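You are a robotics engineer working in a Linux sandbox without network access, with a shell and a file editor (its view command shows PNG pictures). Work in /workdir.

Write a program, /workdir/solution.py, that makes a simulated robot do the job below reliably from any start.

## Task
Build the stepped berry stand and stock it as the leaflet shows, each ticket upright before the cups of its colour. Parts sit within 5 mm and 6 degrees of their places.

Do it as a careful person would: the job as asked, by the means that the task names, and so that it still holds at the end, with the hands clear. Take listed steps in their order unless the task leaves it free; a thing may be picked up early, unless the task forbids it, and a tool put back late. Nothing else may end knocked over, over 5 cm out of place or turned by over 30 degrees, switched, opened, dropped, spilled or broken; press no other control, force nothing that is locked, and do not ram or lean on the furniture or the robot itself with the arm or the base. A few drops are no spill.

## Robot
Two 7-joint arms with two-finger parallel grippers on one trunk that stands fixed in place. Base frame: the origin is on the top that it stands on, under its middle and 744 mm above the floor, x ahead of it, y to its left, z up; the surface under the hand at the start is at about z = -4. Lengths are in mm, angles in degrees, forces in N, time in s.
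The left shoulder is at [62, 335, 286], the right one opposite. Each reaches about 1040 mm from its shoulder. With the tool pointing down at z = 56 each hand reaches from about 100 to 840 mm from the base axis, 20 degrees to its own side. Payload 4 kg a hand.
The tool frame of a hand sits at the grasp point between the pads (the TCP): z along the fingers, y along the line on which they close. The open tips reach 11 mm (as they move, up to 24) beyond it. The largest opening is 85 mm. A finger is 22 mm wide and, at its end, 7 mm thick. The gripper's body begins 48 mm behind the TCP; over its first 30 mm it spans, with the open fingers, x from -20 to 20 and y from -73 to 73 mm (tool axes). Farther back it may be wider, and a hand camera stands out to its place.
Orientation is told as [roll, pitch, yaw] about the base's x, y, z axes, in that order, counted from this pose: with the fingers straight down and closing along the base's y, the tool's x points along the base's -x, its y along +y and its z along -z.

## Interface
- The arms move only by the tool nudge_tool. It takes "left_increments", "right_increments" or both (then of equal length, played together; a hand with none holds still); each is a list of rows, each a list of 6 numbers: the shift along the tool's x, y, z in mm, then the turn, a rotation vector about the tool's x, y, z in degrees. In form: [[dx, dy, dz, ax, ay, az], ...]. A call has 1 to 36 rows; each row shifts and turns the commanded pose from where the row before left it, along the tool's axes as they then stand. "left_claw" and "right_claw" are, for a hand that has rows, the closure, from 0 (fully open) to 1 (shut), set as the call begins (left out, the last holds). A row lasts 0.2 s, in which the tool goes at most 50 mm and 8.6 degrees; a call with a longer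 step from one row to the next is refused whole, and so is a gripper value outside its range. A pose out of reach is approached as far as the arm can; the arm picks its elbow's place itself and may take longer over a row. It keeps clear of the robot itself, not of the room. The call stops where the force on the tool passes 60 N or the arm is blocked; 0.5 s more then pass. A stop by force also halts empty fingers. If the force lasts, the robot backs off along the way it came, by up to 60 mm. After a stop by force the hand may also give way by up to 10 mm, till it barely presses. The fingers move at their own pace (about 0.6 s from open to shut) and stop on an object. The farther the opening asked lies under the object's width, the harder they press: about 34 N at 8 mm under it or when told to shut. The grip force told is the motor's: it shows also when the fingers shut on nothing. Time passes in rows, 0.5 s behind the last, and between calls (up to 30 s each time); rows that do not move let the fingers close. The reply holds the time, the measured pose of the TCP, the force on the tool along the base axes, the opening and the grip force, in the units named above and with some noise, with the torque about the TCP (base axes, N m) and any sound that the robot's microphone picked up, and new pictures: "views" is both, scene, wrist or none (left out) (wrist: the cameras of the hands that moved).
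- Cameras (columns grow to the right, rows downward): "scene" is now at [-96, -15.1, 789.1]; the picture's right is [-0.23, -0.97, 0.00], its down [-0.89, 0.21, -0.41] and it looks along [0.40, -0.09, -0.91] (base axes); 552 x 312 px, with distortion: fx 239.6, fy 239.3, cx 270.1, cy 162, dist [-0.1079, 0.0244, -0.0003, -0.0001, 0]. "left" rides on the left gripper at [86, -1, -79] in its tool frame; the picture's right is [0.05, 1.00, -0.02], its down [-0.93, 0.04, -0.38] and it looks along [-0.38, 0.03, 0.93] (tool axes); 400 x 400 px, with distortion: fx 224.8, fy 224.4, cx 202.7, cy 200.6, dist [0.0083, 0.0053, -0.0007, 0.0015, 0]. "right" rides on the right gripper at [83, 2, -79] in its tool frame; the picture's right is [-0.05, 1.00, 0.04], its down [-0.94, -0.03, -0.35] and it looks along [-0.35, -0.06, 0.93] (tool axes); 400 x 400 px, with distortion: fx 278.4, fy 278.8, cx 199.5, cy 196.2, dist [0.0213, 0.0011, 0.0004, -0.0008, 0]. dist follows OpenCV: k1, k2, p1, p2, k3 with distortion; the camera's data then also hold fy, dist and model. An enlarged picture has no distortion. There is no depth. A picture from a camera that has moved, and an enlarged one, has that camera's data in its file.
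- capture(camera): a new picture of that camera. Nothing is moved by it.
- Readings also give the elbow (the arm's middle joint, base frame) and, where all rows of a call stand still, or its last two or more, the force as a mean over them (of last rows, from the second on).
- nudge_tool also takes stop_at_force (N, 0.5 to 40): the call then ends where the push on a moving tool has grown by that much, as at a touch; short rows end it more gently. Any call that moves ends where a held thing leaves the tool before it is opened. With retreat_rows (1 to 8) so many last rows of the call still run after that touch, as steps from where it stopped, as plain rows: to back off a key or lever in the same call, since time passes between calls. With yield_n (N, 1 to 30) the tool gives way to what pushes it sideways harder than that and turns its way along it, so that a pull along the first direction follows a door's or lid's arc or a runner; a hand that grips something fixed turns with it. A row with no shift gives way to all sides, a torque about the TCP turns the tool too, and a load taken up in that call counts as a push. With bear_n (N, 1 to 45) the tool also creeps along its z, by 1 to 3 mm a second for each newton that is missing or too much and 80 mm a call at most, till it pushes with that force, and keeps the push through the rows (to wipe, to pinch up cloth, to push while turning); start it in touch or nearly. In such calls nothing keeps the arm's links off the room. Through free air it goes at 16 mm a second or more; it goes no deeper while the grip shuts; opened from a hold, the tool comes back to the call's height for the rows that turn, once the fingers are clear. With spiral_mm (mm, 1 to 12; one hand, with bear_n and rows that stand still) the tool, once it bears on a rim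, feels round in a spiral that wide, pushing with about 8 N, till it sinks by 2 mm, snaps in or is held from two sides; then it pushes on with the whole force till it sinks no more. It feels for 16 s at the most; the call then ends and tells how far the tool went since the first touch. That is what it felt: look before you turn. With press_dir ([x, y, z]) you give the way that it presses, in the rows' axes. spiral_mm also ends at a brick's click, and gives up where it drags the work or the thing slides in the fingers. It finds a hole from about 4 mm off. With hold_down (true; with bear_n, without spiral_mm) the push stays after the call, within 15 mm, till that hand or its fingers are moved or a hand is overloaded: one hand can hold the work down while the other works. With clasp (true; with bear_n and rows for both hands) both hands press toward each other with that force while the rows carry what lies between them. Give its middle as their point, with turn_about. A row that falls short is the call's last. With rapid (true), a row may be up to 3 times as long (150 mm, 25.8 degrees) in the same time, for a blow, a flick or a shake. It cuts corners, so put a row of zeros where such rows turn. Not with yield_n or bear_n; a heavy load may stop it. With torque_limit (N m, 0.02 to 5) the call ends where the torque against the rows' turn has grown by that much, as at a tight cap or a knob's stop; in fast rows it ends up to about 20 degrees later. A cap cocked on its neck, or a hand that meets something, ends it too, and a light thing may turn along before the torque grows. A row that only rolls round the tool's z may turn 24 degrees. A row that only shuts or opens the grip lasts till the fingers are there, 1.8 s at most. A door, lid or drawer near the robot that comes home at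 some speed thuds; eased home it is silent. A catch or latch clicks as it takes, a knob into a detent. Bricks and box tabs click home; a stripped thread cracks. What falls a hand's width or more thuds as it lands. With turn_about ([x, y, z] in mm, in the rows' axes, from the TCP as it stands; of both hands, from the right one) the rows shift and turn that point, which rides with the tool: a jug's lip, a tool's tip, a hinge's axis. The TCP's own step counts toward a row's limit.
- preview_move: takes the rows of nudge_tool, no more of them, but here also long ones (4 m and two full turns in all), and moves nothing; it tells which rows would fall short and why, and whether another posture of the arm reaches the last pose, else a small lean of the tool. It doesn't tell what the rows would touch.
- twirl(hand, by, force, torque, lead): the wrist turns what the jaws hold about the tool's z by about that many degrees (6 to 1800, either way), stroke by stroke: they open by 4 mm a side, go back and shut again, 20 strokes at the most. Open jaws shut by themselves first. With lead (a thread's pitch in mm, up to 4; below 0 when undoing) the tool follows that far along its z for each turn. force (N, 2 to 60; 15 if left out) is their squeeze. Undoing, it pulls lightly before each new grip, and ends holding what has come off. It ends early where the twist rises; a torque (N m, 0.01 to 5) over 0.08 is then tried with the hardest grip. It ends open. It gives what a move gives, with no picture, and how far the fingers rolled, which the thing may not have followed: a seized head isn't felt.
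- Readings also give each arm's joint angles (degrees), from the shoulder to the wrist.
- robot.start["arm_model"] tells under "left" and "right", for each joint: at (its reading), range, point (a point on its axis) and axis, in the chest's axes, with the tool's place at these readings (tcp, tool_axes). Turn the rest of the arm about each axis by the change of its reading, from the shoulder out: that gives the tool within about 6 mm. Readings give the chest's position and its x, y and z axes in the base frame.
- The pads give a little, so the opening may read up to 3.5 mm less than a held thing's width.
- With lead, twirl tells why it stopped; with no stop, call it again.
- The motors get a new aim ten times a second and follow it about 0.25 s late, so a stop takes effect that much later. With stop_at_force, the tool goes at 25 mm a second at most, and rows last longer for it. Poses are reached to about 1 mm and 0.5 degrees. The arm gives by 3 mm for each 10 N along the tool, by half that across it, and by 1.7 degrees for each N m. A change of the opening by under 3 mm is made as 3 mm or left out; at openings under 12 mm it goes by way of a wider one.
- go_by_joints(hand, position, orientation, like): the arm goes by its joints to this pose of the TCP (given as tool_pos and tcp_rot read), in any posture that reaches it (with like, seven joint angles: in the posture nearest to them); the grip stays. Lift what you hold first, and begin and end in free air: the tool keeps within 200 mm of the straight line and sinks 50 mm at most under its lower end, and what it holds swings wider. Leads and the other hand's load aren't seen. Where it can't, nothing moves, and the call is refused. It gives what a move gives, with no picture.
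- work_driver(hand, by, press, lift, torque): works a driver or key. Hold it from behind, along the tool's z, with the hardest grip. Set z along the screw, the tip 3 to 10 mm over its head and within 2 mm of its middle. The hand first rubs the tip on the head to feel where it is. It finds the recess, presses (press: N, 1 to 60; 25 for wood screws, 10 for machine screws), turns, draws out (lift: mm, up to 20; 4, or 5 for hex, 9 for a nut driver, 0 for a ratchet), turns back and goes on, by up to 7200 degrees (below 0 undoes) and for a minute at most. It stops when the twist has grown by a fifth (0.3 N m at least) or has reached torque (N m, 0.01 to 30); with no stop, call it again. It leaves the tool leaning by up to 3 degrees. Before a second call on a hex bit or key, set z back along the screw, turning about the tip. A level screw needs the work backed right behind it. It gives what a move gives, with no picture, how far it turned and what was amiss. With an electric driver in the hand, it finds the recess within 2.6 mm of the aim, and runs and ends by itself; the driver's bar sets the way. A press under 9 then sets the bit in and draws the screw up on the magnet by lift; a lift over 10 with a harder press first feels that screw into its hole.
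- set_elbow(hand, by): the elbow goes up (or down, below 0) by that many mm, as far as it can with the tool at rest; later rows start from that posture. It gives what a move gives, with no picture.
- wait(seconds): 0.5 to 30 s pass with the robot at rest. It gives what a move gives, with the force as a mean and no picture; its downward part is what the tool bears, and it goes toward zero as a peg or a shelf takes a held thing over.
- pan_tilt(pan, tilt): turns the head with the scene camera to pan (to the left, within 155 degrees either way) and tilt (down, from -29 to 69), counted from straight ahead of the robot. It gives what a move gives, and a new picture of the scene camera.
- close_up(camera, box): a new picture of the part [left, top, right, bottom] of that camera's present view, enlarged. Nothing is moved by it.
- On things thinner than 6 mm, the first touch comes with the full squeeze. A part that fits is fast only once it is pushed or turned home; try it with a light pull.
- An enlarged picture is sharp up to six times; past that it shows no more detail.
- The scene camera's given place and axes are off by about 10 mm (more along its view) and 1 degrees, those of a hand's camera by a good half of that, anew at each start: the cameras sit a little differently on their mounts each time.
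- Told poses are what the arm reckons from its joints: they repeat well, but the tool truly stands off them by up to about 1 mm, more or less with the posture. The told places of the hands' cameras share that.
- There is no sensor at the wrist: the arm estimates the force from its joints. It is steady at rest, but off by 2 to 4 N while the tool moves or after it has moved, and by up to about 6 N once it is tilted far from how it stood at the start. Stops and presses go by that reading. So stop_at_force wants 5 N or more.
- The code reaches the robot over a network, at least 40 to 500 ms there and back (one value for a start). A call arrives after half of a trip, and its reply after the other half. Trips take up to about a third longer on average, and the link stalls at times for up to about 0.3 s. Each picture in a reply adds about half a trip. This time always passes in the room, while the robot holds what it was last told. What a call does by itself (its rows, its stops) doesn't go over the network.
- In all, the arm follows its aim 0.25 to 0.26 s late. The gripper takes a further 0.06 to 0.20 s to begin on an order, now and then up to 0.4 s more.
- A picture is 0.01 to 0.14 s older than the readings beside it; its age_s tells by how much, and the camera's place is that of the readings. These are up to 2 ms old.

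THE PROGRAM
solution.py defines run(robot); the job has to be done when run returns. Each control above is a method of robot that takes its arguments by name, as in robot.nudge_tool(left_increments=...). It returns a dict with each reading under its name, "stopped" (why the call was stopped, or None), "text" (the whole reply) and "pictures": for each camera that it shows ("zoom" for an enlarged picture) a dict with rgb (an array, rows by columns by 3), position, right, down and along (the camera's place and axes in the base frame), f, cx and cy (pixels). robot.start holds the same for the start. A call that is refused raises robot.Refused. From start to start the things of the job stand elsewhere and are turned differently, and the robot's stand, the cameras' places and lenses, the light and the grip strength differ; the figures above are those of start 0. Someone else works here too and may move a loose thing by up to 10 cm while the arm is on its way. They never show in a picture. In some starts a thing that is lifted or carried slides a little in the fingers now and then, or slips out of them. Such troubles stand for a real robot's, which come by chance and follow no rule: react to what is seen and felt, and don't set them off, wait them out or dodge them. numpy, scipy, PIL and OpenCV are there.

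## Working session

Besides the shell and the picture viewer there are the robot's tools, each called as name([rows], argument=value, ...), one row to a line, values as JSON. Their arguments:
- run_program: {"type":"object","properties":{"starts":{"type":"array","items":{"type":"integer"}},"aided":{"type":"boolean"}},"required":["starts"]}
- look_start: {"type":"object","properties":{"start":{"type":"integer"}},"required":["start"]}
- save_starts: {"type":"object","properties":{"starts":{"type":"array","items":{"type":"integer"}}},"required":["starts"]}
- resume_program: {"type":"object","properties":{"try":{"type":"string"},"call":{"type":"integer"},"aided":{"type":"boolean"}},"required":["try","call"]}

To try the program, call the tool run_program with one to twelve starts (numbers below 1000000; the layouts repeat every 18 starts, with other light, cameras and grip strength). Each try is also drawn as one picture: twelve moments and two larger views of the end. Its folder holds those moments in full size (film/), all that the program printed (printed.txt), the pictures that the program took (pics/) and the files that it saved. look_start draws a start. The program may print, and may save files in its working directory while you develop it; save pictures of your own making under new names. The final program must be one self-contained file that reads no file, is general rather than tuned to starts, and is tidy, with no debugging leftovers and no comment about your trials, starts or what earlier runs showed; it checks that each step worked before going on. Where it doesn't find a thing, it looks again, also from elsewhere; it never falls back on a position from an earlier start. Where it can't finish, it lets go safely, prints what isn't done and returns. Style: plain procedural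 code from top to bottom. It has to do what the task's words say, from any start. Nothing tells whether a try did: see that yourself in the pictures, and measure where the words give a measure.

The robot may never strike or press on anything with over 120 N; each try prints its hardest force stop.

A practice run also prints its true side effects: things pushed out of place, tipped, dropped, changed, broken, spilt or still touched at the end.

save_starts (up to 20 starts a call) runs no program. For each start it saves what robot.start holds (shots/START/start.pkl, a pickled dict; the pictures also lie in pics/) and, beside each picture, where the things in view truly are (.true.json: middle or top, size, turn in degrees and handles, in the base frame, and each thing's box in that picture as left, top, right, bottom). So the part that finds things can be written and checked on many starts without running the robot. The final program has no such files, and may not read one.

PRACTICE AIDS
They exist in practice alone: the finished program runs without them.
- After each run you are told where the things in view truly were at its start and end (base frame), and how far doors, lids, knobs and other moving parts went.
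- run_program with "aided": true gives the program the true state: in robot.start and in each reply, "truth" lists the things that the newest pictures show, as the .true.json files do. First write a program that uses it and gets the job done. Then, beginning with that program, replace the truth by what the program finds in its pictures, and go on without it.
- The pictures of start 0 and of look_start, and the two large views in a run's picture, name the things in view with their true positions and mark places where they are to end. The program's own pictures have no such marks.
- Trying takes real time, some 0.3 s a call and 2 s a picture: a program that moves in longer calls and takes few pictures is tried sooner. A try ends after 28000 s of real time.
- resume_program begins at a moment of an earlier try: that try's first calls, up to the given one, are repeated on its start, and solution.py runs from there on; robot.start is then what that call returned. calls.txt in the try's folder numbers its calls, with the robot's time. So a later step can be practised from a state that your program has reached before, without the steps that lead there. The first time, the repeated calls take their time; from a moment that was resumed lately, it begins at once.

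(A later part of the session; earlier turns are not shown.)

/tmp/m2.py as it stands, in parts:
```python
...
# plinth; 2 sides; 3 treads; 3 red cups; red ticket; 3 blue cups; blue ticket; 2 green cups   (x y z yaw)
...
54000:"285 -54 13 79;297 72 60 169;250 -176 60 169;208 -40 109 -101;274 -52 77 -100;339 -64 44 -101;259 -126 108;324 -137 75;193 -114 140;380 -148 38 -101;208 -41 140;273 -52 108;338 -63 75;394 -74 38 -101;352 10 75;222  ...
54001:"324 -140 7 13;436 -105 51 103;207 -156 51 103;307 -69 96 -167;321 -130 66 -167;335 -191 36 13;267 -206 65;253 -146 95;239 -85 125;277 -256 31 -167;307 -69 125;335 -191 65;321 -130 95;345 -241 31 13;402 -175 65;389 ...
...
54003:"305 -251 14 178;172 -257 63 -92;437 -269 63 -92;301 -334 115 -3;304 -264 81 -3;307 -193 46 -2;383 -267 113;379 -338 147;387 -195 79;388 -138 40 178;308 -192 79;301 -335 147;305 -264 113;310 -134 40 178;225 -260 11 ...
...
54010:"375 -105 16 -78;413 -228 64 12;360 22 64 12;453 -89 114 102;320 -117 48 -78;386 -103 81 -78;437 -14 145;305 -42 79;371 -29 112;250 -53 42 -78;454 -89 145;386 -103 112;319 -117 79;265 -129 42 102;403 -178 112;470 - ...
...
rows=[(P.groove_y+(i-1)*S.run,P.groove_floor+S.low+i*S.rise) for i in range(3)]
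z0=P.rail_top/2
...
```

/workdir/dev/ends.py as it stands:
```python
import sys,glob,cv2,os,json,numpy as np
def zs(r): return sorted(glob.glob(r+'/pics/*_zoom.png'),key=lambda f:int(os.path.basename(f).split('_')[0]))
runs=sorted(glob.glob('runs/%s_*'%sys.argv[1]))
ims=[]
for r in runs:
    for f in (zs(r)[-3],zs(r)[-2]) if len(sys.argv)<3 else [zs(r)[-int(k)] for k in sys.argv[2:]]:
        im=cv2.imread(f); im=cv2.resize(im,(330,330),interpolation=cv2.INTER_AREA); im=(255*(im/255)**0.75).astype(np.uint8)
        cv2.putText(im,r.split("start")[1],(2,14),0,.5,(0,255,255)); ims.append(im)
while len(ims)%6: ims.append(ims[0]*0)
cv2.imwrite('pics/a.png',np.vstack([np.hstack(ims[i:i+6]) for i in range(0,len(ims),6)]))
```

run_program(starts=[36007,54000,54001,54002,54003,54004,54005,54007,54009,54010,54012,54013])

```text
start 36007: the program ran to its end; ended at 1636 s after 1000 calls; force stops 0; side effects: none; picture: runs/077_start36007/film.png
truly, at the start (base frame, mm): grooved plinth middle [368.0, -36.0, 8.0], turned -97.0 degrees; stepped side middle [560.0, 278.0, 58.0], turned 63.0 degrees; stepped side middle [608.0, 254.0, 58.0], turned 63.0 degrees; cup tread middle [201.0, 293.0, -3.0], turned 81.0 degrees; cup tread middle [319.0, 358.0, -3.0], turned -102.0 degrees; cup tread middle [445.0, 294.0, -3.0], turned -105.0 degrees; cranberry cup middle [177.0, -87.0, 26.0], turned 75.0 degrees; cranberry cup middle [353.0, -294.0, 26.0], turned -91.0 degrees; cranberry cup middle [265.0, -329.0, 26.0], turned 169.0 degrees; cranberry ticket middle [439.0, -354.0, 16.0], turned -98.0 degrees; blueberry cup middle [531.0, -306.0, 26.0], turned 112.0 degrees; blueberry cup middle [609.0, -430.0, 26.0], turned 5.0 degrees; blueberry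 cup middle [174.0, -217.0, 26.0], turned 99.0 degrees; blueberry ticket middle [427.0, -433.0, 16.0], turned 82.0 degrees; gooseberry cup middle [147.0, 110.0, 26.0], turned -50.0 degrees; gooseberry cup middle [154.0, -368.0, 26.0], turned 163.0 degrees
truly, at the end (base frame, mm): grooved plinth middle [368.0, -36.0, 8.0], turned -97.0 degrees; stepped side middle [364.0, -170.0, 58.0], turned -7.0 degrees; stepped side middle [396.0, 94.0, 58.0], turned -7.0 degrees; cup tread middle [451.0, -47.0, 110.0], turned 83.0 degrees; cup tread middle [380.0, -37.0, 76.0], turned -97.0 degrees; cup tread middle [310.0, -28.0, 41.0], turned 83.0 degrees; cranberry cup middle [390.0, 42.0, 109.0], turned 61.0 degrees; cranberry cup middle [319.0, 50.0, 74.0], turned 41.0 degrees; cranberry cup middle [461.0, 33.0, 143.0], turned -147.0 degrees; cranberry ticket middle [261.0, 58.0, 35.0], turned -97.0 degrees; blueberry cup middle [380.0, -38.0, 109.0], turned -176.0 degrees; blueberry cup middle [450.0, -46.0, 143.0], turned -33.0 degrees; blueberry cup middle [310.0, -28.0, 74.0], turned -29.0 degrees; blueberry ticket middle [252.0, -22.0, 35.0], turned 83.0 degrees; gooseberry cup middle [300.0, -107.0, 74.0], turned -137.0 degrees; gooseberry cup middle [441.0, -125.0, 143.0], turned -115.0 degrees
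The stand is built and stocked.

start 54000: the program ran to its end; ended at 1652 s after 1131 calls; force stops 0; side effects: none; picture: runs/077_start54000/film.png
truly, at the start (base frame, mm): grooved plinth middle [284.0, -54.0, 13.0], turned 79.0 degrees; stepped side middle [573.0, 243.0, 60.0], turned 91.0 degrees; stepped side middle [623.0, 244.0, 60.0], turned 91.0 degrees; cup tread middle [240.0, 306.0, 2.0], turned -100.0 degrees; cup tread middle [396.0, 281.0, 2.0], turned -94.0 degrees; cup tread middle [483.0, 219.0, 2.0], turned -101.0 degrees; cranberry cup middle [508.0, -92.0, 29.0], turned -59.0 degrees; cranberry cup middle [223.0, -445.0, 29.0], turned -78.0 degrees; cranberry ticket middle [434.0, -314.0, 20.0], turned -96.0 degrees; blueberry cup middle [-14.0, -230.0, 29.0], turned 25.0 degrees; blueberry cup middle [522.0, -497.0, 29.0], turned 37.0 degrees; blueberry ticket middle [426.0, -389.0, 20.0], turned 84.0 degrees; gooseberry cup middle [355.0, -320.0, 29.0], turned 167.0 degrees; gooseberry cup middle [266.0, -332.0, 29.0], turned 93.0 degrees; gooseberry cup middle [531.0, 30.0, 29.0], turned 74.0 degrees; gooseberry ticket middle [441.0, -240.0, 20.0], turned 84.0 degrees
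truly, at the end (base frame, mm): grooved plinth middle [285.0, -54.0, 13.0], turned 79.0 degrees; stepped side middle [297.0, 72.0, 60.0], turned 169.0 degrees; stepped side middle [250.0, -176.0, 60.0], turned 169.0 degrees; cup tread middle [208.0, -40.0, 109.0], turned -101.0 degrees; cup tread middle [274.0, -52.0, 77.0], turned -100.0 degrees; cup tread middle [339.0, -64.0, 44.0], turned -101.0 degrees; cranberry cup middle [259.0, -126.0, 108.0], turned 107.0 degrees; cranberry cup middle [324.0, -137.0, 75.0], turned -82.0 degrees; cranberry cup middle [193.0, -114.0, 140.0], turned -7.0 degrees; cranberry ticket middle [380.0, -148.0, 38.0], turned -101.0 degrees; blueberry cup middle [208.0, -41.0, 140.0], turned 24.0 degrees; blueberry cup middle [273.0, -52.0, 108.0], turned -126.0 degrees; blueberry cup middle [338.0, -63.0, 75.0], turned -33.0 degrees; blueberry ticket middle [394.0, -74.0, 38.0], turned -101.0 degrees; gooseberry cup middle [352.0, 10.0, 75.0], turned -173.0 degrees; gooseberry cup middle [222.0, 34.0, 140.0], turned -8.0 degrees
Trying again: the fingers did not get hold of the red cup.
The stand is built and stocked.

start 54001: the program ran to its end; ended at 1432 s after 977 calls; force stops 0; side effects: none; picture: runs/077_start54001/film.png
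truly, at the start (base frame, mm): grooved plinth middle [323.0, -140.0, 7.0], turned 13.0 degrees; stepped side middle [459.0, 112.0, 51.0], turned 94.0 degrees; stepped side middle [506.0, 115.0, 51.0], turned 94.0 degrees; cup tread middle [131.0, 145.0, -3.0], turned -84.0 degrees; cup tread middle [270.0, 125.0, -3.0], turned -66.0 degrees; cup tread middle [366.0, 202.0, -3.0], turned -78.0 degrees; cranberry cup middle [541.0, -188.0, 22.0], turned 81.0 degrees; cranberry cup middle [433.0, -444.0, 22.0], turned 171.0 degrees; cranberry ticket middle [536.0, -380.0, 14.0], turned -85.0 degrees; blueberry cup middle [272.0, -333.0, 22.0], turned 169.0 degrees; blueberry cup middle [320.0, -533.0, 22.0], turned -99.0 degrees; blueberry cup middle [625.0, -427.0, 22.0], turned 10.0 degrees; blueberry ticket middle [530.0, -311.0, 14.0], turned 95.0 degrees; gooseberry cup middle [442.0, -379.0, 22.0], turned -29.0 degrees; gooseberry cup middle [281.0, -401.0, 22.0], turned 88.0 degrees; gooseberry cup middle [152.0, -305.0, 22.0], turned 27.0 degrees
truly, at the end (base frame, mm): grooved plinth middle [324.0, -140.0, 7.0], turned 13.0 degrees; stepped side middle [436.0, -105.0, 51.0], turned 103.0 degrees; stepped side middle [207.0, -156.0, 51.0], turned 103.0 degrees; cup tread middle [307.0, -69.0, 96.0], turned -167.0 degrees; cup tread middle [321.0, -130.0, 66.0], turned -167.0 degrees; cup tread middle [335.0, -191.0, 36.0], turned 13.0 degrees; cranberry cup middle [267.0, -206.0, 65.0], turned 41.0 degrees; cranberry cup middle [253.0, -146.0, 95.0], turned -35.0 degrees; cranberry cup middle [239.0, -85.0, 125.0], turned -118.0 degrees; cranberry ticket middle [277.0, -256.0, 31.0], turned -167.0 degrees; blueberry cup middle [307.0, -69.0, 125.0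], turned -121.0 degrees; blueberry cup middle [335.0, -191.0, 65.0], turned -125.0 degrees; blueberry cup middle [321.0, -130.0, 95.0], turned 30.0 degrees; blueberry ticket middle [345.0, -241.0, 31.0], turned 13.0 degrees; gooseberry cup middle [402.0, -175.0, 65.0], turned -71.0 degrees; gooseberry cup middle [389.0, -114.0, 95.0], turned 56.0 degrees
The stand is built and stocked.

start 54002: the program ran to its end; ended at 1524 s after 1023 calls; force stops 0; side effects: none; picture: runs/077_start54002/film.png
truly, at the start (base frame, mm): grooved plinth middle [351.0, -73.0, 7.0], turned -94.0 degrees; stepped side middle [538.0, 266.0, 54.0], turned 76.0 degrees; stepped side middle [587.0, 254.0, 54.0], turned 76.0 degrees; cup tread middle [192.0, 274.0, -3.0], turned -89.0 degrees; cup tread middle [292.0, 244.0, -3.0], turned -88.0 degrees; cup tread middle [423.0, 271.0, -3.0], turned -94.0 degrees; cranberry cup middle [343.0, -589.0, 23.0], turned 58.0 degrees; cranberry cup middle [517.0, -126.0, 23.0], turned 57.0 degrees; cranberry cup middle [566.0, -366.0, 23.0], turned 5.0 degrees; cranberry ticket middle [453.0, -357.0, 14.0], turned -98.0 degrees; blueberry cup middle [266.0, -439.0, 23.0], turned -133.0 degrees; blueberry cup middle [531.0, -480.0, 23.0], turned -178.0 degrees; blueberry ticket middle [442.0, -431.0, 14.0], turned 82.0 degrees; gooseberry cup middle [265.0, -323.0, 23.0], turned 143.0 degrees; gooseberry cup middle [357.0, -315.0, 23.0], turned 99.0 degrees; gooseberry cup middle [115.0, -242.0, 23.0], turned -97.0 degrees
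truly, at the end (base frame, mm): grooved plinth middle [351.0, -73.0, 7.0], turned -94.0 degrees; stepped side middle [353.0, -198.0, 54.0], turned -4.0 degrees; stepped side middle [371.0, 50.0, 54.0], turned -5.0 degrees; cup tread middle [428.0, -78.0, 102.0], turned 86.0 degrees; cup tread middle [362.0, -73.0, 70.0], turned -94.0 degrees; cup tread middle [296.0, -69.0, 38.0], turned -94.0 degrees; cranberry cup middle [367.0, 1.0, 101.0], turned 56.0 degrees; cranberry cup middle [301.0, 5.0, 69.0], turned 19.0 degrees; cranberry cup middle [433.0, -5.0, 133.0], turned 70.0 degrees; cranberry ticket middle [248.0, 10.0, 32.0], turned 85.0 degrees; blueberry cup middle [428.0, -78.0, 133.0], turned 48.0 degrees; blueberry cup middle [362.0, -74.0, 101.0], turned -26.0 degrees; blueberry cup middle [296.0, -68.0, 69.0], turned 118.0 degrees; blueberry ticket middle [241.0, -65.0, 32.0], turned 86.0 degrees; gooseberry cup middle [290.0, -143.0, 69.0], turned -27.0 degrees; gooseberry cup middle [357.0, -148.0, 101.0], turned -165.0 degrees
The stand is built and stocked.

start 54003: the program ran to its end; ended at 1954 s after 1307 calls; force stops 0; side effects: none; picture: runs/077_start54003/film.png
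truly, at the start (base frame, mm): grooved plinth middle [305.0, -252.0, 14.0], turned 178.0 degrees; stepped side middle [532.0, 79.0, 63.0], turned 77.0 degrees; stepped side middle [585.0, 67.0, 63.0], turned 77.0 degrees; cup tread middle [174.0, 109.0, 2.0], turned 84.0 degrees; cup tread middle [314.0, 65.0, 2.0], turned -95.0 degrees; cup tread middle [421.0, 105.0, 2.0], turned -92.0 degrees; cranberry cup middle [-36.0, -459.0, 31.0], turned 92.0 degrees; cranberry cup middle [312.0, -590.0, 31.0], turned -139.0 degrees; cranberry ticket middle [399.0, -539.0, 21.0], turned -98.0 degrees; blueberry cup middle [372.0, -735.0, 31.0], turned 28.0 degrees; blueberry cup middle [84.0, -595.0, 31.0], turned -106.0 degrees; blueberry cup middle [531.0, -567.0, 31.0], turned -6.0 degrees; blueberry ticket middle [410.0, -461.0, 21.0], turned 82.0 degrees; gooseberry cup middle [220.0, -526.0, 31.0], turned 14.0 degrees; gooseberry cup middle [341.0, -461.0, 31.0], turned 49.0 degrees; gooseberry cup middle [238.0, -452.0, 31.0], turned -3.0 degrees
truly, at the end (base frame, mm): grooved plinth middle [305.0, -251.0, 14.0], turned 178.0 degrees; stepped side middle [172.0, -257.0, 63.0], turned -92.0 degrees; stepped side middle [437.0, -269.0, 63.0], turned -92.0 degrees; cup tread middle [301.0, -334.0, 115.0], turned -3.0 degrees; cup tread middle [304.0, -264.0, 81.0], turned -3.0 degrees; cup tread middle [307.0, -193.0, 46.0], turned -2.0 degrees; cranberry cup middle [383.0, -267.0, 113.0], turned -111.0 degrees; cranberry cup middle [379.0, -338.0, 147.0], turned -80.0 degrees; cranberry cup middle [387.0, -195.0, 79.0], turned -43.0 degrees; cranberry ticket middle [388.0, -138.0, 40.0], turned 178.0 degrees; blueberry cup middle [308.0, -192.0, 79.0], turned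 146.0 degrees; blueberry cup middle [301.0, -335.0, 147.0], turned -69.0 degrees; blueberry cup middle [305.0, -264.0, 113.0], turned 125.0 degrees; blueberry ticket middle [310.0, -134.0, 40.0], turned 178.0 degrees; gooseberry cup middle [225.0, -260.0, 113.0], turned 125.0 degrees; gooseberry cup middle [229.0, -189.0, 79.0], turned 125.0 degrees
The stand is built and stocked.

start 54004: the program ran to its end; ended at 5775 s after 3806 calls; force stops 0; side effects: none; picture: runs/077_start54004/film.png
truly, at the start (base frame, mm): grooved plinth middle [350.0, -39.0, 9.0], turned -80.0 degrees; stepped side middle [487.0, 297.0, 57.0], turned 81.0 degrees; stepped side middle [538.0, 289.0, 57.0], turned 81.0 degrees; cup tread middle [72.0, 213.0, -2.0], turned -178.0 degrees; cup tread middle [304.0, 300.0, -2.0], turned -89.0 degrees; cup tread middle [382.0, 333.0, -2.0], turned -88.0 degrees; cranberry cup middle [360.0, -263.0, 26.0], turned 150.0 degrees; cranberry cup middle [428.0, -342.0, 26.0], turned -64.0 degrees; cranberry cup middle [331.0, -486.0, 26.0], turned 69.0 degrees; cranberry ticket middle [509.0, -314.0, 16.0], turned -83.0 degrees; blueberry cup middle [448.0, -473.0, 26.0], turned -64.0 degrees; blueberry cup middle [122.0, -191.0, 26.0], turned -145.0 degrees; blueberry cup middle [565.0, -249.0, 26.0], turned -153.0 degrees; blueberry ticket middle [499.0, -238.0, 17.0], turned -83.0 degrees; gooseberry cup middle [111.0, 14.0, 26.0], turned -54.0 degrees; gooseberry cup middle [330.0, -375.0, 26.0], turned -143.0 degrees
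truly, at the end (base frame, mm): grooved plinth middle [350.0, -39.0, 9.0], turned -81.0 degrees; stepped side middle [340.0, 91.0, 57.0], turned 9.0 degrees; stepped side middle [383.0, -165.0, 57.0], turned 9.0 degrees; cup tread middle [430.0, -25.0, 108.0], turned -81.0 degrees; cup tread middle [294.0, -49.0, 41.0], turned -80.0 degrees; cup tread middle [361.0, -36.0, 75.0], turned -80.0 degrees; cranberry cup middle [348.0, 39.0, 107.0], turned -57.0 degrees; cranberry cup middle [416.0, 52.0, 140.0], turned -167.0 degrees; cranberry cup middle [282.0, 28.0, 73.0], turned -123.0 degrees; cranberry ticket middle [226.0, 19.0, 35.0], turned -80.0 degrees; blueberry cup middle [361.0, -37.0, 107.0], turned -63.0 degrees; blueberry cup middle [430.0, -24.0, 140.0], turned -28.0 degrees; blueberry cup middle [295.0, -48.0, 73.0], turned -13.0 degrees; blueberry ticket middle [237.0, -58.0, 35.0], turned 99.0 degrees; gooseberry cup middle [442.0, -100.0, 140.0], turned 102.0 degrees; gooseberry cup middle [307.0, -124.0, 73.0], turned -36.0 degrees
Trying again: the fingers did not get hold of the red cup.
Trying again: the fingers did not get hold of the red cup.
Trying again: the fingers did not get hold of the red cup.
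Trying again: the fingers did not get hold of the red cup.
Trying again: the fingers did not get hold of the red cup.
Trying again: the fingers did not get hold of the blue cup.
Trying again: the fingers did not get hold of the blue cup.
Trying again: the fingers did not get hold of the blue cup.
Trying again: the fingers did not get hold of the blue cup.
Trying again: the fingers did not get hold of the blue cup.
Trying again: the fingers did not get hold of the blue cup.
Trying again: the fingers did not get hold of the blue cup.
Trying again: the fingers did not get hold of the blue cup.
Trying again: the fingers did not get hold of the blue cup.
Trying again: the fingers did not get hold of the blue cup.
Trying again: the fingers did not get hold of the green cup.
Trying again: the fingers did not get hold of the green cup.
Trying again: the fingers did not get hold of the green cup.
Trying again: the fingers did not get hold of the green cup.
Trying again: the fingers did not get hold of the green cup.
Trying again: the fingers did not get hold of the green cup.
Trying again: the fingers did not get hold of the green cup.
The stand is built and stocked.

start 54005: the program ran to its end; ended at 1494 s after 1025 calls; force stops 0; side effects: none; picture: runs/077_start54005/film.png
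truly, at the start (base frame, mm): grooved plinth middle [353.0, -22.0, 16.0], turned -77.0 degrees; stepped side middle [435.0, 386.0, 59.0], turned 91.0 degrees; stepped side middle [482.0, 387.0, 59.0], turned 91.0 degrees; cup tread middle [71.0, 203.0, 6.0], turned -170.0 degrees; cup tread middle [271.0, 281.0, 6.0], turned -79.0 degrees; cup tread middle [340.0, 320.0, 6.0], turned -77.0 degrees; cranberry cup middle [235.0, -433.0, 31.0], turned 126.0 degrees; cranberry cup middle [353.0, -447.0, 31.0], turned -79.0 degrees; cranberry cup middle [154.0, -322.0, 31.0], turned 87.0 degrees; cranberry ticket middle [519.0, -263.0, 22.0], turned -77.0 degrees; blueberry cup middle [409.0, -261.0, 31.0], turned -163.0 degrees; blueberry cup middle [628.0, -278.0, 31.0], turned 86.0 degrees; blueberry cup middle [133.0, -131.0, 31.0], turned -124.0 degrees; blueberry ticket middle [503.0, -196.0, 22.0], turned -77.0 degrees; gooseberry cup middle [330.0, -306.0, 31.0], turned 16.0 degrees; gooseberry cup middle [240.0, -220.0, 31.0], turned -133.0 degrees
truly, at the end (base frame, mm): grooved plinth middle [353.0, -22.0, 16.0], turned -77.0 degrees; stepped side middle [338.0, 93.0, 59.0], turned 13.0 degrees; stepped side middle [388.0, -133.0, 59.0], turned 13.0 degrees; cup tread middle [423.0, -7.0, 104.0], turned -78.0 degrees; cup tread middle [302.0, -33.0, 44.0], turned -77.0 degrees; cup tread middle [363.0, -20.0, 74.0], turned -77.0 degrees; cranberry cup middle [348.0, 47.0, 103.0], turned -122.0 degrees; cranberry cup middle [288.0, 34.0, 73.0], turned 5.0 degrees; cranberry cup middle [408.0, 60.0, 133.0], turned 40.0 degrees; cranberry ticket middle [238.0, 23.0, 39.0], turned -77.0 degrees; blueberry cup middle [363.0, -20.0, 103.0], turned 18.0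 degrees; blueberry cup middle [423.0, -7.0, 133.0], turned 88.0 degrees; blueberry cup middle [302.0, -34.0, 73.0], turned 128.0 degrees; blueberry ticket middle [254.0, -45.0, 39.0], turned 103.0 degrees; gooseberry cup middle [438.0, -74.0, 133.0], turned 38.0 degrees; gooseberry cup middle [318.0, -102.0, 73.0], turned 115.0 degrees
Trying again: stopped (right hand): the held thing left the tool; the commanded pose is now the measured one.
On raising the right hand: the red cup slipped out.
The stand is built and stocked.

start 54007: the program ran to its end; ended at 432 s after 231 calls; force stops 0; side effects: none; picture: runs/077_start54007/film.png
truly, at the start (base frame, mm): grooved plinth middle [368.0, -36.0, 8.0], turned -97.0 degrees; stepped side middle [560.0, 278.0, 58.0], turned 63.0 degrees; stepped side middle [608.0, 254.0, 58.0], turned 63.0 degrees; cup tread middle [201.0, 293.0, -3.0], turned 81.0 degrees; cup tread middle [319.0, 358.0, -3.0], turned -102.0 degrees; cup tread middle [445.0, 294.0, -3.0], turned -105.0 degrees; cranberry cup middle [177.0, -87.0, 26.0], turned 75.0 degrees; cranberry cup middle [353.0, -294.0, 26.0], turned -91.0 degrees; cranberry cup middle [265.0, -329.0, 26.0], turned 169.0 degrees; cranberry ticket middle [439.0, -354.0, 16.0], turned -98.0 degrees; blueberry cup middle [531.0, -306.0, 26.0], turned 112.0 degrees; blueberry cup middle [609.0, -430.0, 26.0], turned 5.0 degrees; blueberry cup middle [174.0, -217.0, 26.0], turned 99.0 degrees; blueberry ticket middle [427.0, -433.0, 16.0], turned 82.0 degrees; gooseberry cup middle [147.0, 110.0, 26.0], turned -50.0 degrees; gooseberry cup middle [154.0, -368.0, 26.0], turned 163.0 degrees
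truly, at the end (base frame, mm): grooved plinth middle [368.0, -36.0, 8.0], turned -97.0 degrees; stepped side middle [396.0, 94.0, 58.0], turned -7.0 degrees; stepped side middle [608.0, 254.0, 58.0], turned 63.0 degrees; cup tread middle [201.0, 293.0, -3.0], turned 81.0 degrees; cup tread middle [319.0, 358.0, -3.0], turned -102.0 degrees; cup tread middle [445.0, 294.0, -3.0], turned -105.0 degrees; cranberry cup middle [177.0, -87.0, 26.0], turned 75.0 degrees; cranberry cup middle [353.0, -294.0, 26.0], turned -91.0 degrees; cranberry cup middle [265.0, -329.0, 26.0], turned 169.0 degrees; cranberry ticket middle [439.0, -354.0, 16.0], turned -98.0 degrees; blueberry cup middle [531.0, -306.0, 26.0], turned 112.0 degrees; blueberry cup middle [609.0, -430.0, 26.0], turned 5.0 degrees; blueberry cup middle [174.0, -217.0, 26.0], turned 99.0 degrees; blueberry ticket middle [427.0, -433.0, 16.0], turned 82.0 degrees; gooseberry cup middle [147.0, 110.0, 26.0], turned -50.0 degrees; gooseberry cup middle [154.0, -368.0, 26.0], turned 163.0 degrees
Trying again: no side can be taken to its seat.
Trying again: no side can be taken to its seat.
Trying again: no side can be taken to its seat.
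Trying again: no side can be taken to its seat.
Trying again: no side can be taken to its seat.
Trying again: no side can be taken to its seat.
Trying again: no side can be taken to its seat.
Trying again: no side can be taken to its seat.
Trying again: no side can be taken to its seat.
Trying again: no side can be taken to its seat.
Trying again: no side can be taken to its seat.
Trying again: no side can be taken to its seat.
Trying again: no side can be taken to its seat.
Trying again: no side can be taken to its seat.
Not done: side, tread, tread, tread, red cup, red cup, red cup, blue cup, blue cup, blue cup, green cup, green cup, green cup, red ticket, blue ticket, green ticket

start 54009: the program ran to its end; ended at 1684 s after 1215 calls; force stops 0; side effects: none; picture: runs/077_start54009/film.png
truly, at the start (base frame, mm): grooved plinth middle [294.0, 150.0, 14.0], turned -90.0 degrees; stepped side middle [496.0, 464.0, 61.0], turned 102.0 degrees; stepped side middle [545.0, 474.0, 61.0], turned 102.0 degrees; cup tread middle [118.0, 518.0, 4.0], turned -139.0 degrees; cup tread middle [286.0, 525.0, 4.0], turned -93.0 degrees; cup tread middle [387.0, 523.0, 4.0], turned -99.0 degrees; cranberry cup middle [123.0, 87.0, 30.0], turned -117.0 degrees; cranberry cup middle [217.0, -112.0, 30.0], turned -162.0 degrees; cranberry cup middle [567.0, -165.0, 30.0], turned -98.0 degrees; cranberry ticket middle [416.0, -132.0, 21.0], turned -91.0 degrees; blueberry cup middle [307.0, -75.0, 30.0], turned -162.0 degrees; blueberry cup middle [530.0, -277.0, 30.0], turned -33.0 degrees; blueberry cup middle [212.0, -281.0, 30.0], turned -98.0 degrees; blueberry ticket middle [417.0, -58.0, 21.0], turned 89.0 degrees; gooseberry cup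 middle [247.0, -216.0, 30.0], turned -10.0 degrees; gooseberry cup middle [524.0, -39.0, 30.0], turned -6.0 degrees
truly, at the end (base frame, mm): grooved plinth middle [295.0, 150.0, 14.0], turned -90.0 degrees; stepped side middle [306.0, 25.0, 61.0], turned 0.0 degrees; stepped side middle [306.0, 274.0, 61.0], turned 0.0 degrees; cup tread middle [372.0, 150.0, 109.0], turned 90.0 degrees; cup tread middle [306.0, 150.0, 77.0], turned 90.0 degrees; cup tread middle [240.0, 150.0, 45.0], turned 90.0 degrees; cranberry cup middle [305.0, 224.0, 108.0], turned -148.0 degrees; cranberry cup middle [371.0, 224.0, 140.0], turned -131.0 degrees; cranberry cup middle [240.0, 224.0, 76.0], turned 21.0 degrees; cranberry ticket middle [185.0, 224.0, 39.0], turned -90.0 degrees; blueberry cup middle [306.0, 150.0, 108.0], turned 49.0 degrees; blueberry cup middle [240.0, 151.0, 76.0], turned 133.0 degrees; blueberry cup middle [372.0, 150.0, 140.0], turned -168.0 degrees; blueberry ticket middle [187.0, 151.0, 40.0], turned 90.0 degrees; gooseberry cup middle [371.0, 75.0, 140.0], turned -41.0 degrees; gooseberry cup middle [307.0, 76.0, 108.0], turned -54.0 degrees
Trying again: the fingers did not get hold of the red cup.
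The stand is built and stocked.

start 54010: the program ran to its end; ended at 2472 s after 1413 calls; force stops 0; side effects: none; picture: runs/077_start54010/film.png
truly, at the start (base frame, mm): grooved plinth middle [374.0, -105.0, 16.0], turned -78.0 degrees; stepped side middle [456.0, 248.0, 64.0], turned 101.0 degrees; stepped side middle [507.0, 258.0, 64.0], turned 101.0 degrees; cup tread middle [115.0, 92.0, 5.0], turned 121.0 degrees; cup tread middle [234.0, 224.0, 5.0], turned -82.0 degrees; cup tread middle [367.0, 239.0, 5.0], turned -68.0 degrees; cranberry cup middle [451.0, -568.0, 33.0], turned -15.0 degrees; cranberry cup middle [518.0, -462.0, 33.0], turned 169.0 degrees; cranberry cup middle [606.0, -226.0, 33.0], turned 162.0 degrees; cranberry ticket middle [589.0, -383.0, 23.0], turned -79.0 degrees; blueberry cup middle [195.0, -328.0, 33.0], turned 38.0 degrees; blueberry cup middle [171.0, -253.0, 33.0], turned 73.0 degrees; blueberry cup middle [350.0, -455.0, 33.0], turned -50.0 degrees; blueberry ticket middle [574.0, -308.0, 23.0], turned 101.0 degrees; gooseberry cup middle [370.0, -334.0, 33.0], turned 168.0 degrees; gooseberry cup middle [481.0, -286.0, 33.0], turned 135.0 degrees
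truly, at the end (base frame, mm): grooved plinth middle [375.0, -105.0, 16.0], turned -78.0 degrees; stepped side middle [413.0, -228.0, 64.0], turned 12.0 degrees; stepped side middle [360.0, 22.0, 64.0], turned 12.0 degrees; cup tread middle [453.0, -89.0, 114.0], turned 102.0 degrees; cup tread middle [320.0, -117.0, 48.0], turned -78.0 degrees; cup tread middle [386.0, -103.0, 81.0], turned -78.0 degrees; cranberry cup middle [437.0, -14.0, 145.0], turned -83.0 degrees; cranberry cup middle [305.0, -42.0, 79.0], turned -9.0 degrees; cranberry cup middle [371.0, -29.0, 112.0], turned -128.0 degrees; cranberry ticket middle [250.0, -53.0, 42.0], turned -78.0 degrees; blueberry cup middle [454.0, -89.0, 145.0], turned -91.0 degrees; blueberry cup middle [386.0, -103.0, 112.0], turned -113.0 degrees; blueberry cup middle [319.0, -117.0, 79.0], turned -37.0 degrees; blueberry ticket middle [265.0, -129.0, 42.0], turned 102.0 degrees; gooseberry cup middle [403.0, -178.0, 112.0], turned -81.0 degrees; gooseberry cup middle [470.0, -163.0, 145.0], turned 146.0 degrees
Trying again: the side slipped out.
Trying again: stopped (right hand): the held thing left the tool; the commanded pose is now the measured one.
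On raising the right hand: the tread slipped out.
Trying again: the fingers did not get hold of the red cup.
The stand is built and stocked.

start 54012: the program ran to its end; ended at 1768 s after 1288 calls; force stops 0; side effects: none; picture: runs/077_start54012/film.png
truly, at the start (base frame, mm): grooved plinth middle [335.0, 50.0, 10.0], turned -105.0 degrees; stepped side middle [551.0, 316.0, 56.0], turned 84.0 degrees; stepped side middle [600.0, 311.0, 56.0], turned 84.0 degrees; cup tread middle [177.0, 515.0, 0.0], turned -128.0 degrees; cup tread middle [379.0, 365.0, 0.0], turned -93.0 degrees; cup tread middle [483.0, 355.0, 0.0], turned -102.0 degrees; cranberry cup middle [333.0, -142.0, 26.0], turned -136.0 degrees; cranberry cup middle [258.0, -155.0, 26.0], turned -162.0 degrees; cranberry cup middle [309.0, -238.0, 26.0], turned -119.0 degrees; cranberry ticket middle [405.0, -269.0, 17.0], turned -102.0 degrees; blueberry cup middle [287.0, -390.0, 26.0], turned 159.0 degrees; blueberry cup middle [484.0, -136.0, 26.0], turned 129.0 degrees; blueberry cup middle [517.0, -69.0, 26.0], turned -51.0 degrees; blueberry ticket middle [389.0, -341.0, 17.0], turned 78.0 degrees; gooseberry cup middle [169.0, -248.0, 26.0], turned -176.0 degrees; gooseberry cup middle [105.0, -21.0, 26.0], turned 151.0 degrees
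truly, at the end (base frame, mm): grooved plinth middle [334.0, 50.0, 10.0], turned -105.0 degrees; stepped side middle [377.0, 166.0, 56.0], turned -15.0 degrees; stepped side middle [313.0, -72.0, 56.0], turned -15.0 degrees; cup tread middle [345.0, 47.0, 72.0], turned 75.0 degrees; cup tread middle [282.0, 64.0, 41.0], turned -105.0 degrees; cup tread middle [408.0, 30.0, 104.0], turned 75.0 degrees; cranberry cup middle [364.0, 119.0, 103.0], turned -27.0 degrees; cranberry cup middle [425.0, 101.0, 134.0], turned 96.0 degrees; cranberry cup middle [300.0, 135.0, 71.0], turned -134.0 degrees; cranberry ticket middle [249.0, 148.0, 35.0], turned 75.0 degrees; blueberry cup middle [408.0, 30.0, 134.0], turned -86.0 degrees; blueberry cup middle [283.0, 64.0, 71.0], turned -62.0 degrees; blueberry cup middle [345.0, 47.0, 103.0], turned 85.0 degrees; blueberry ticket middle [230.0, 78.0, 35.0], turned -105.0 degrees; gooseberry cup middle [326.0, -25.0, 103.0], turned 39.0 degrees; gooseberry cup middle [263.0, -7.0, 71.0], turned 7.0 degrees
Trying again: the fingers did not get hold of the red cup.
The stand is built and stocked.

start 54013: the program ran to its end; ended at 1450 s after 1039 calls; force stops 0; side effects: none; picture: runs/077_start54013/film.png
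truly, at the start (base frame, mm): grooved plinth middle [400.0, -39.0, 11.0], turned -88.0 degrees; stepped side middle [440.0, 339.0, 55.0], turned 72.0 degrees; stepped side middle [486.0, 324.0, 55.0], turned 72.0 degrees; cup tread middle [87.0, 125.0, 1.0], turned -78.0 degrees; cup tread middle [216.0, 244.0, 1.0], turned -80.0 degrees; cup tread middle [315.0, 301.0, 1.0], turned -83.0 degrees; cranberry cup middle [283.0, -502.0, 26.0], turned 87.0 degrees; cranberry cup middle [636.0, -374.0, 26.0], turned 28.0 degrees; cranberry cup middle [118.0, -199.0, 26.0], turned -89.0 degrees; cranberry ticket middle [493.0, -316.0, 17.0], turned -90.0 degrees; blueberry cup middle [596.0, -258.0, 26.0], turned -68.0 degrees; blueberry cup middle [197.0, -109.0, 26.0], turned 110.0 degrees; blueberry cup middle [414.0, -437.0, 26.0], turned 80.0 degrees; blueberry ticket middle [493.0, -245.0, 17.0], turned -90.0 degrees; gooseberry cup middle [340.0, -253.0, 26.0], turned 63.0 degrees; gooseberry cup middle [345.0, -407.0, 26.0], turned 144.0 degrees
truly, at the end (base frame, mm): grooved plinth middle [399.0, -40.0, 11.0], turned -89.0 degrees; stepped side middle [413.0, -159.0, 55.0], turned 1.0 degrees; stepped side middle [407.0, 80.0, 55.0], turned 1.0 degrees; cup tread middle [474.0, -39.0, 102.0], turned -88.0 degrees; cup tread middle [410.0, -39.0, 71.0], turned 91.0 degrees; cup tread middle [346.0, -41.0, 40.0], turned -88.0 degrees; cranberry cup middle [344.0, 30.0, 70.0], turned 97.0 degrees; cranberry cup middle [408.0, 32.0, 101.0], turned -13.0 degrees; cranberry cup middle [471.0, 34.0, 132.0], turned -87.0 degrees; cranberry ticket middle [293.0, 30.0, 35.0], turned 91.0 degrees; blueberry cup middle [410.0, -40.0, 101.0], turned 14.0 degrees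; blueberry cup middle [346.0, -41.0, 70.0], turned 4.0 degrees; blueberry cup middle [474.0, -39.0, 132.0], turned 174.0 degrees; blueberry ticket middle [294.0, -43.0, 35.0], turned 91.0 degrees; gooseberry cup middle [475.0, -110.0, 132.0], turned 85.0 degrees; gooseberry cup middle [348.0, -112.0, 70.0], turned -105.0 degrees
Trying again: the tread is not where it was.
The stand is built and stocked.
```

```bash
cd /workdir && cmp solution.py dev/final_v4.py && echo same && python3 dev/ends.py 077 2 && python3 - <<'E'
import re
s=open('/tmp/m.py').read()
i=s.index('D={'); j=s.index('rows=[')
D='''D={36007:"368 -36 8 -97;364 -170 58 -7;396 94 58 -7;451 -47 110 83;380 -37 76 -97;310 -28 41 83;390 42 109;319 50 74;461 33 143;261 58 35 -97;380 -38 109;450 -46 143;310 -28 74;252 -22 35 83;300 -107 74;441 -125 143",
54000:"285 -54 13 79;297 72 60 169;250 -176 60 169;208 -40 109 -101;274 -52 77 -100;339 -64 44 -101;259 -126 108;324 -137 75;193 -114 140;380 -148 38 -101;208 -41 140;273 -52 108;338 -63 75;394 -74 38 -101;352 10 75;222 34 140",
54001:"324 -140 7 13;436 -105 51 103;207 -156 51 103;307 -69 96 -167;321 -130 66 -167;335 -191 36 13;267 -206 65;253 -146 95;239 -85 125;277 -256 31 -167;307 -69 125;335 -191 65;321 -130 95;345 -241 31 13;402 -175 65;389 -114 95",
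54002:"351 -73 7 -94;353 -198 54 -4;371 50 54 -5;428 -78 102 86;362 -73 70 -94;296 -69 38 -94;367 1 101;301 5 69;433 -5 133;248 10 32 85;428 -78 133;362 -74 101;296 -68 69;241 -65 32 86;290 -143 69;357 -148 101",
54003:"305 -251 14 178;172 -257 63 -92;437 -269 63 -92;301 -334 115 -3;304 -264 81 -3;307 -193 46 -2;383 -267 113;379 -338 147;387 -195 79;388 -138 40 178;308 -192 79;301 -335 147;305 -264 113;310 -134 40 178;225 -260 113;229 -189 79",
54004:"350 -39 9 -81;340 91 57 9;383 -165 57 9;430 -25 108 -81;294 -49 41 -80;361 -36 75 -80;348 39 107;416 52 140;282 28 73;226 19 35 -80;361 -37 107;430 -24 140;295 -48 73;237 -58 35 99;442 -100 140;307 -124 73",
54005:"353 -22 16 -77;338 93 59 13;388 -133 59 13;423 -7 104 -78;302 -33 44 -77;363 -20 74 -77;348 47 103;288 34 73;408 60 133;238 23 39 -77;363 -20 103;423 -7 133;302 -34 73;254 -45 39 103;438 -74 133;318 -102 73",
54009:"295 150 14 -90;306 25 61 0;306 274 61 0;372 150 109 90;306 150 77 90;240 150 45 90;305 224 108;371 224 140;240 224 76;185 224 39 -90;306 150 108;240 151 76;372 150 140;187 151 40 90;371 75 140;307 76 108",
54010:"375 -105 16 -78;413 -228 64 12;360 22 64 12;453 -89 114 102;320 -117 48 -78;386 -103 81 -78;437 -14 145;305 -42 79;371 -29 112;250 -53 42 -78;454 -89 145;386 -103 112;319 -117 79;265 -129 42 102;403 -178 112;470 -163 145",
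54012:"334 50 10 -105;377 166 56 -15;313 -72 56 -15;345 47 72 75;282 64 41 -105;408 30 104 75;364 119 103;425 101 134;300 135 71;249 148 35 75;408 30 134;283 64 71;345 47 103;230 78 35 -105;326 -25 103;263 -7 71",
54013:"399 -40 11 -89;413 -159 55 1;407 80 55 1;474 -39 102 -88;410 -39 71 91;346 -41 40 -88;344 30 70;408 32 101;471 34 132;293 30 35 91;410 -40 101;346 -41 70;474 -39 132;294 -43 35 91;475 -110 132;348 -112 70"}
'''
open('/tmp/m2.py','w').write(s[:i]+D+s[j:])
E
python3 /tmp/m2.py
```

```text
same
36007 scale 1.079 worst 1.6 mm, 0 deg
54000 scale 1.024 worst 2.7 mm, 1 deg
54001 scale 0.952 worst 2.3 mm, 0 deg
54002 scale 1.009 worst 1.7 mm, 1 deg
54003 scale 1.077 worst 3.3 mm, 1 deg
54004 scale 1.054 worst 2.9 mm, 1 deg
54005 scale 0.939 worst 1.8 mm, 1 deg
54009 scale 1.011 worst 2.1 mm, 0 deg
54010 scale 1.037 worst 1.8 mm, 0 deg
54012 scale 1.000 worst 2.0 mm, 0 deg
54013 scale 0.970 worst 1.7 mm, 1 deg
```

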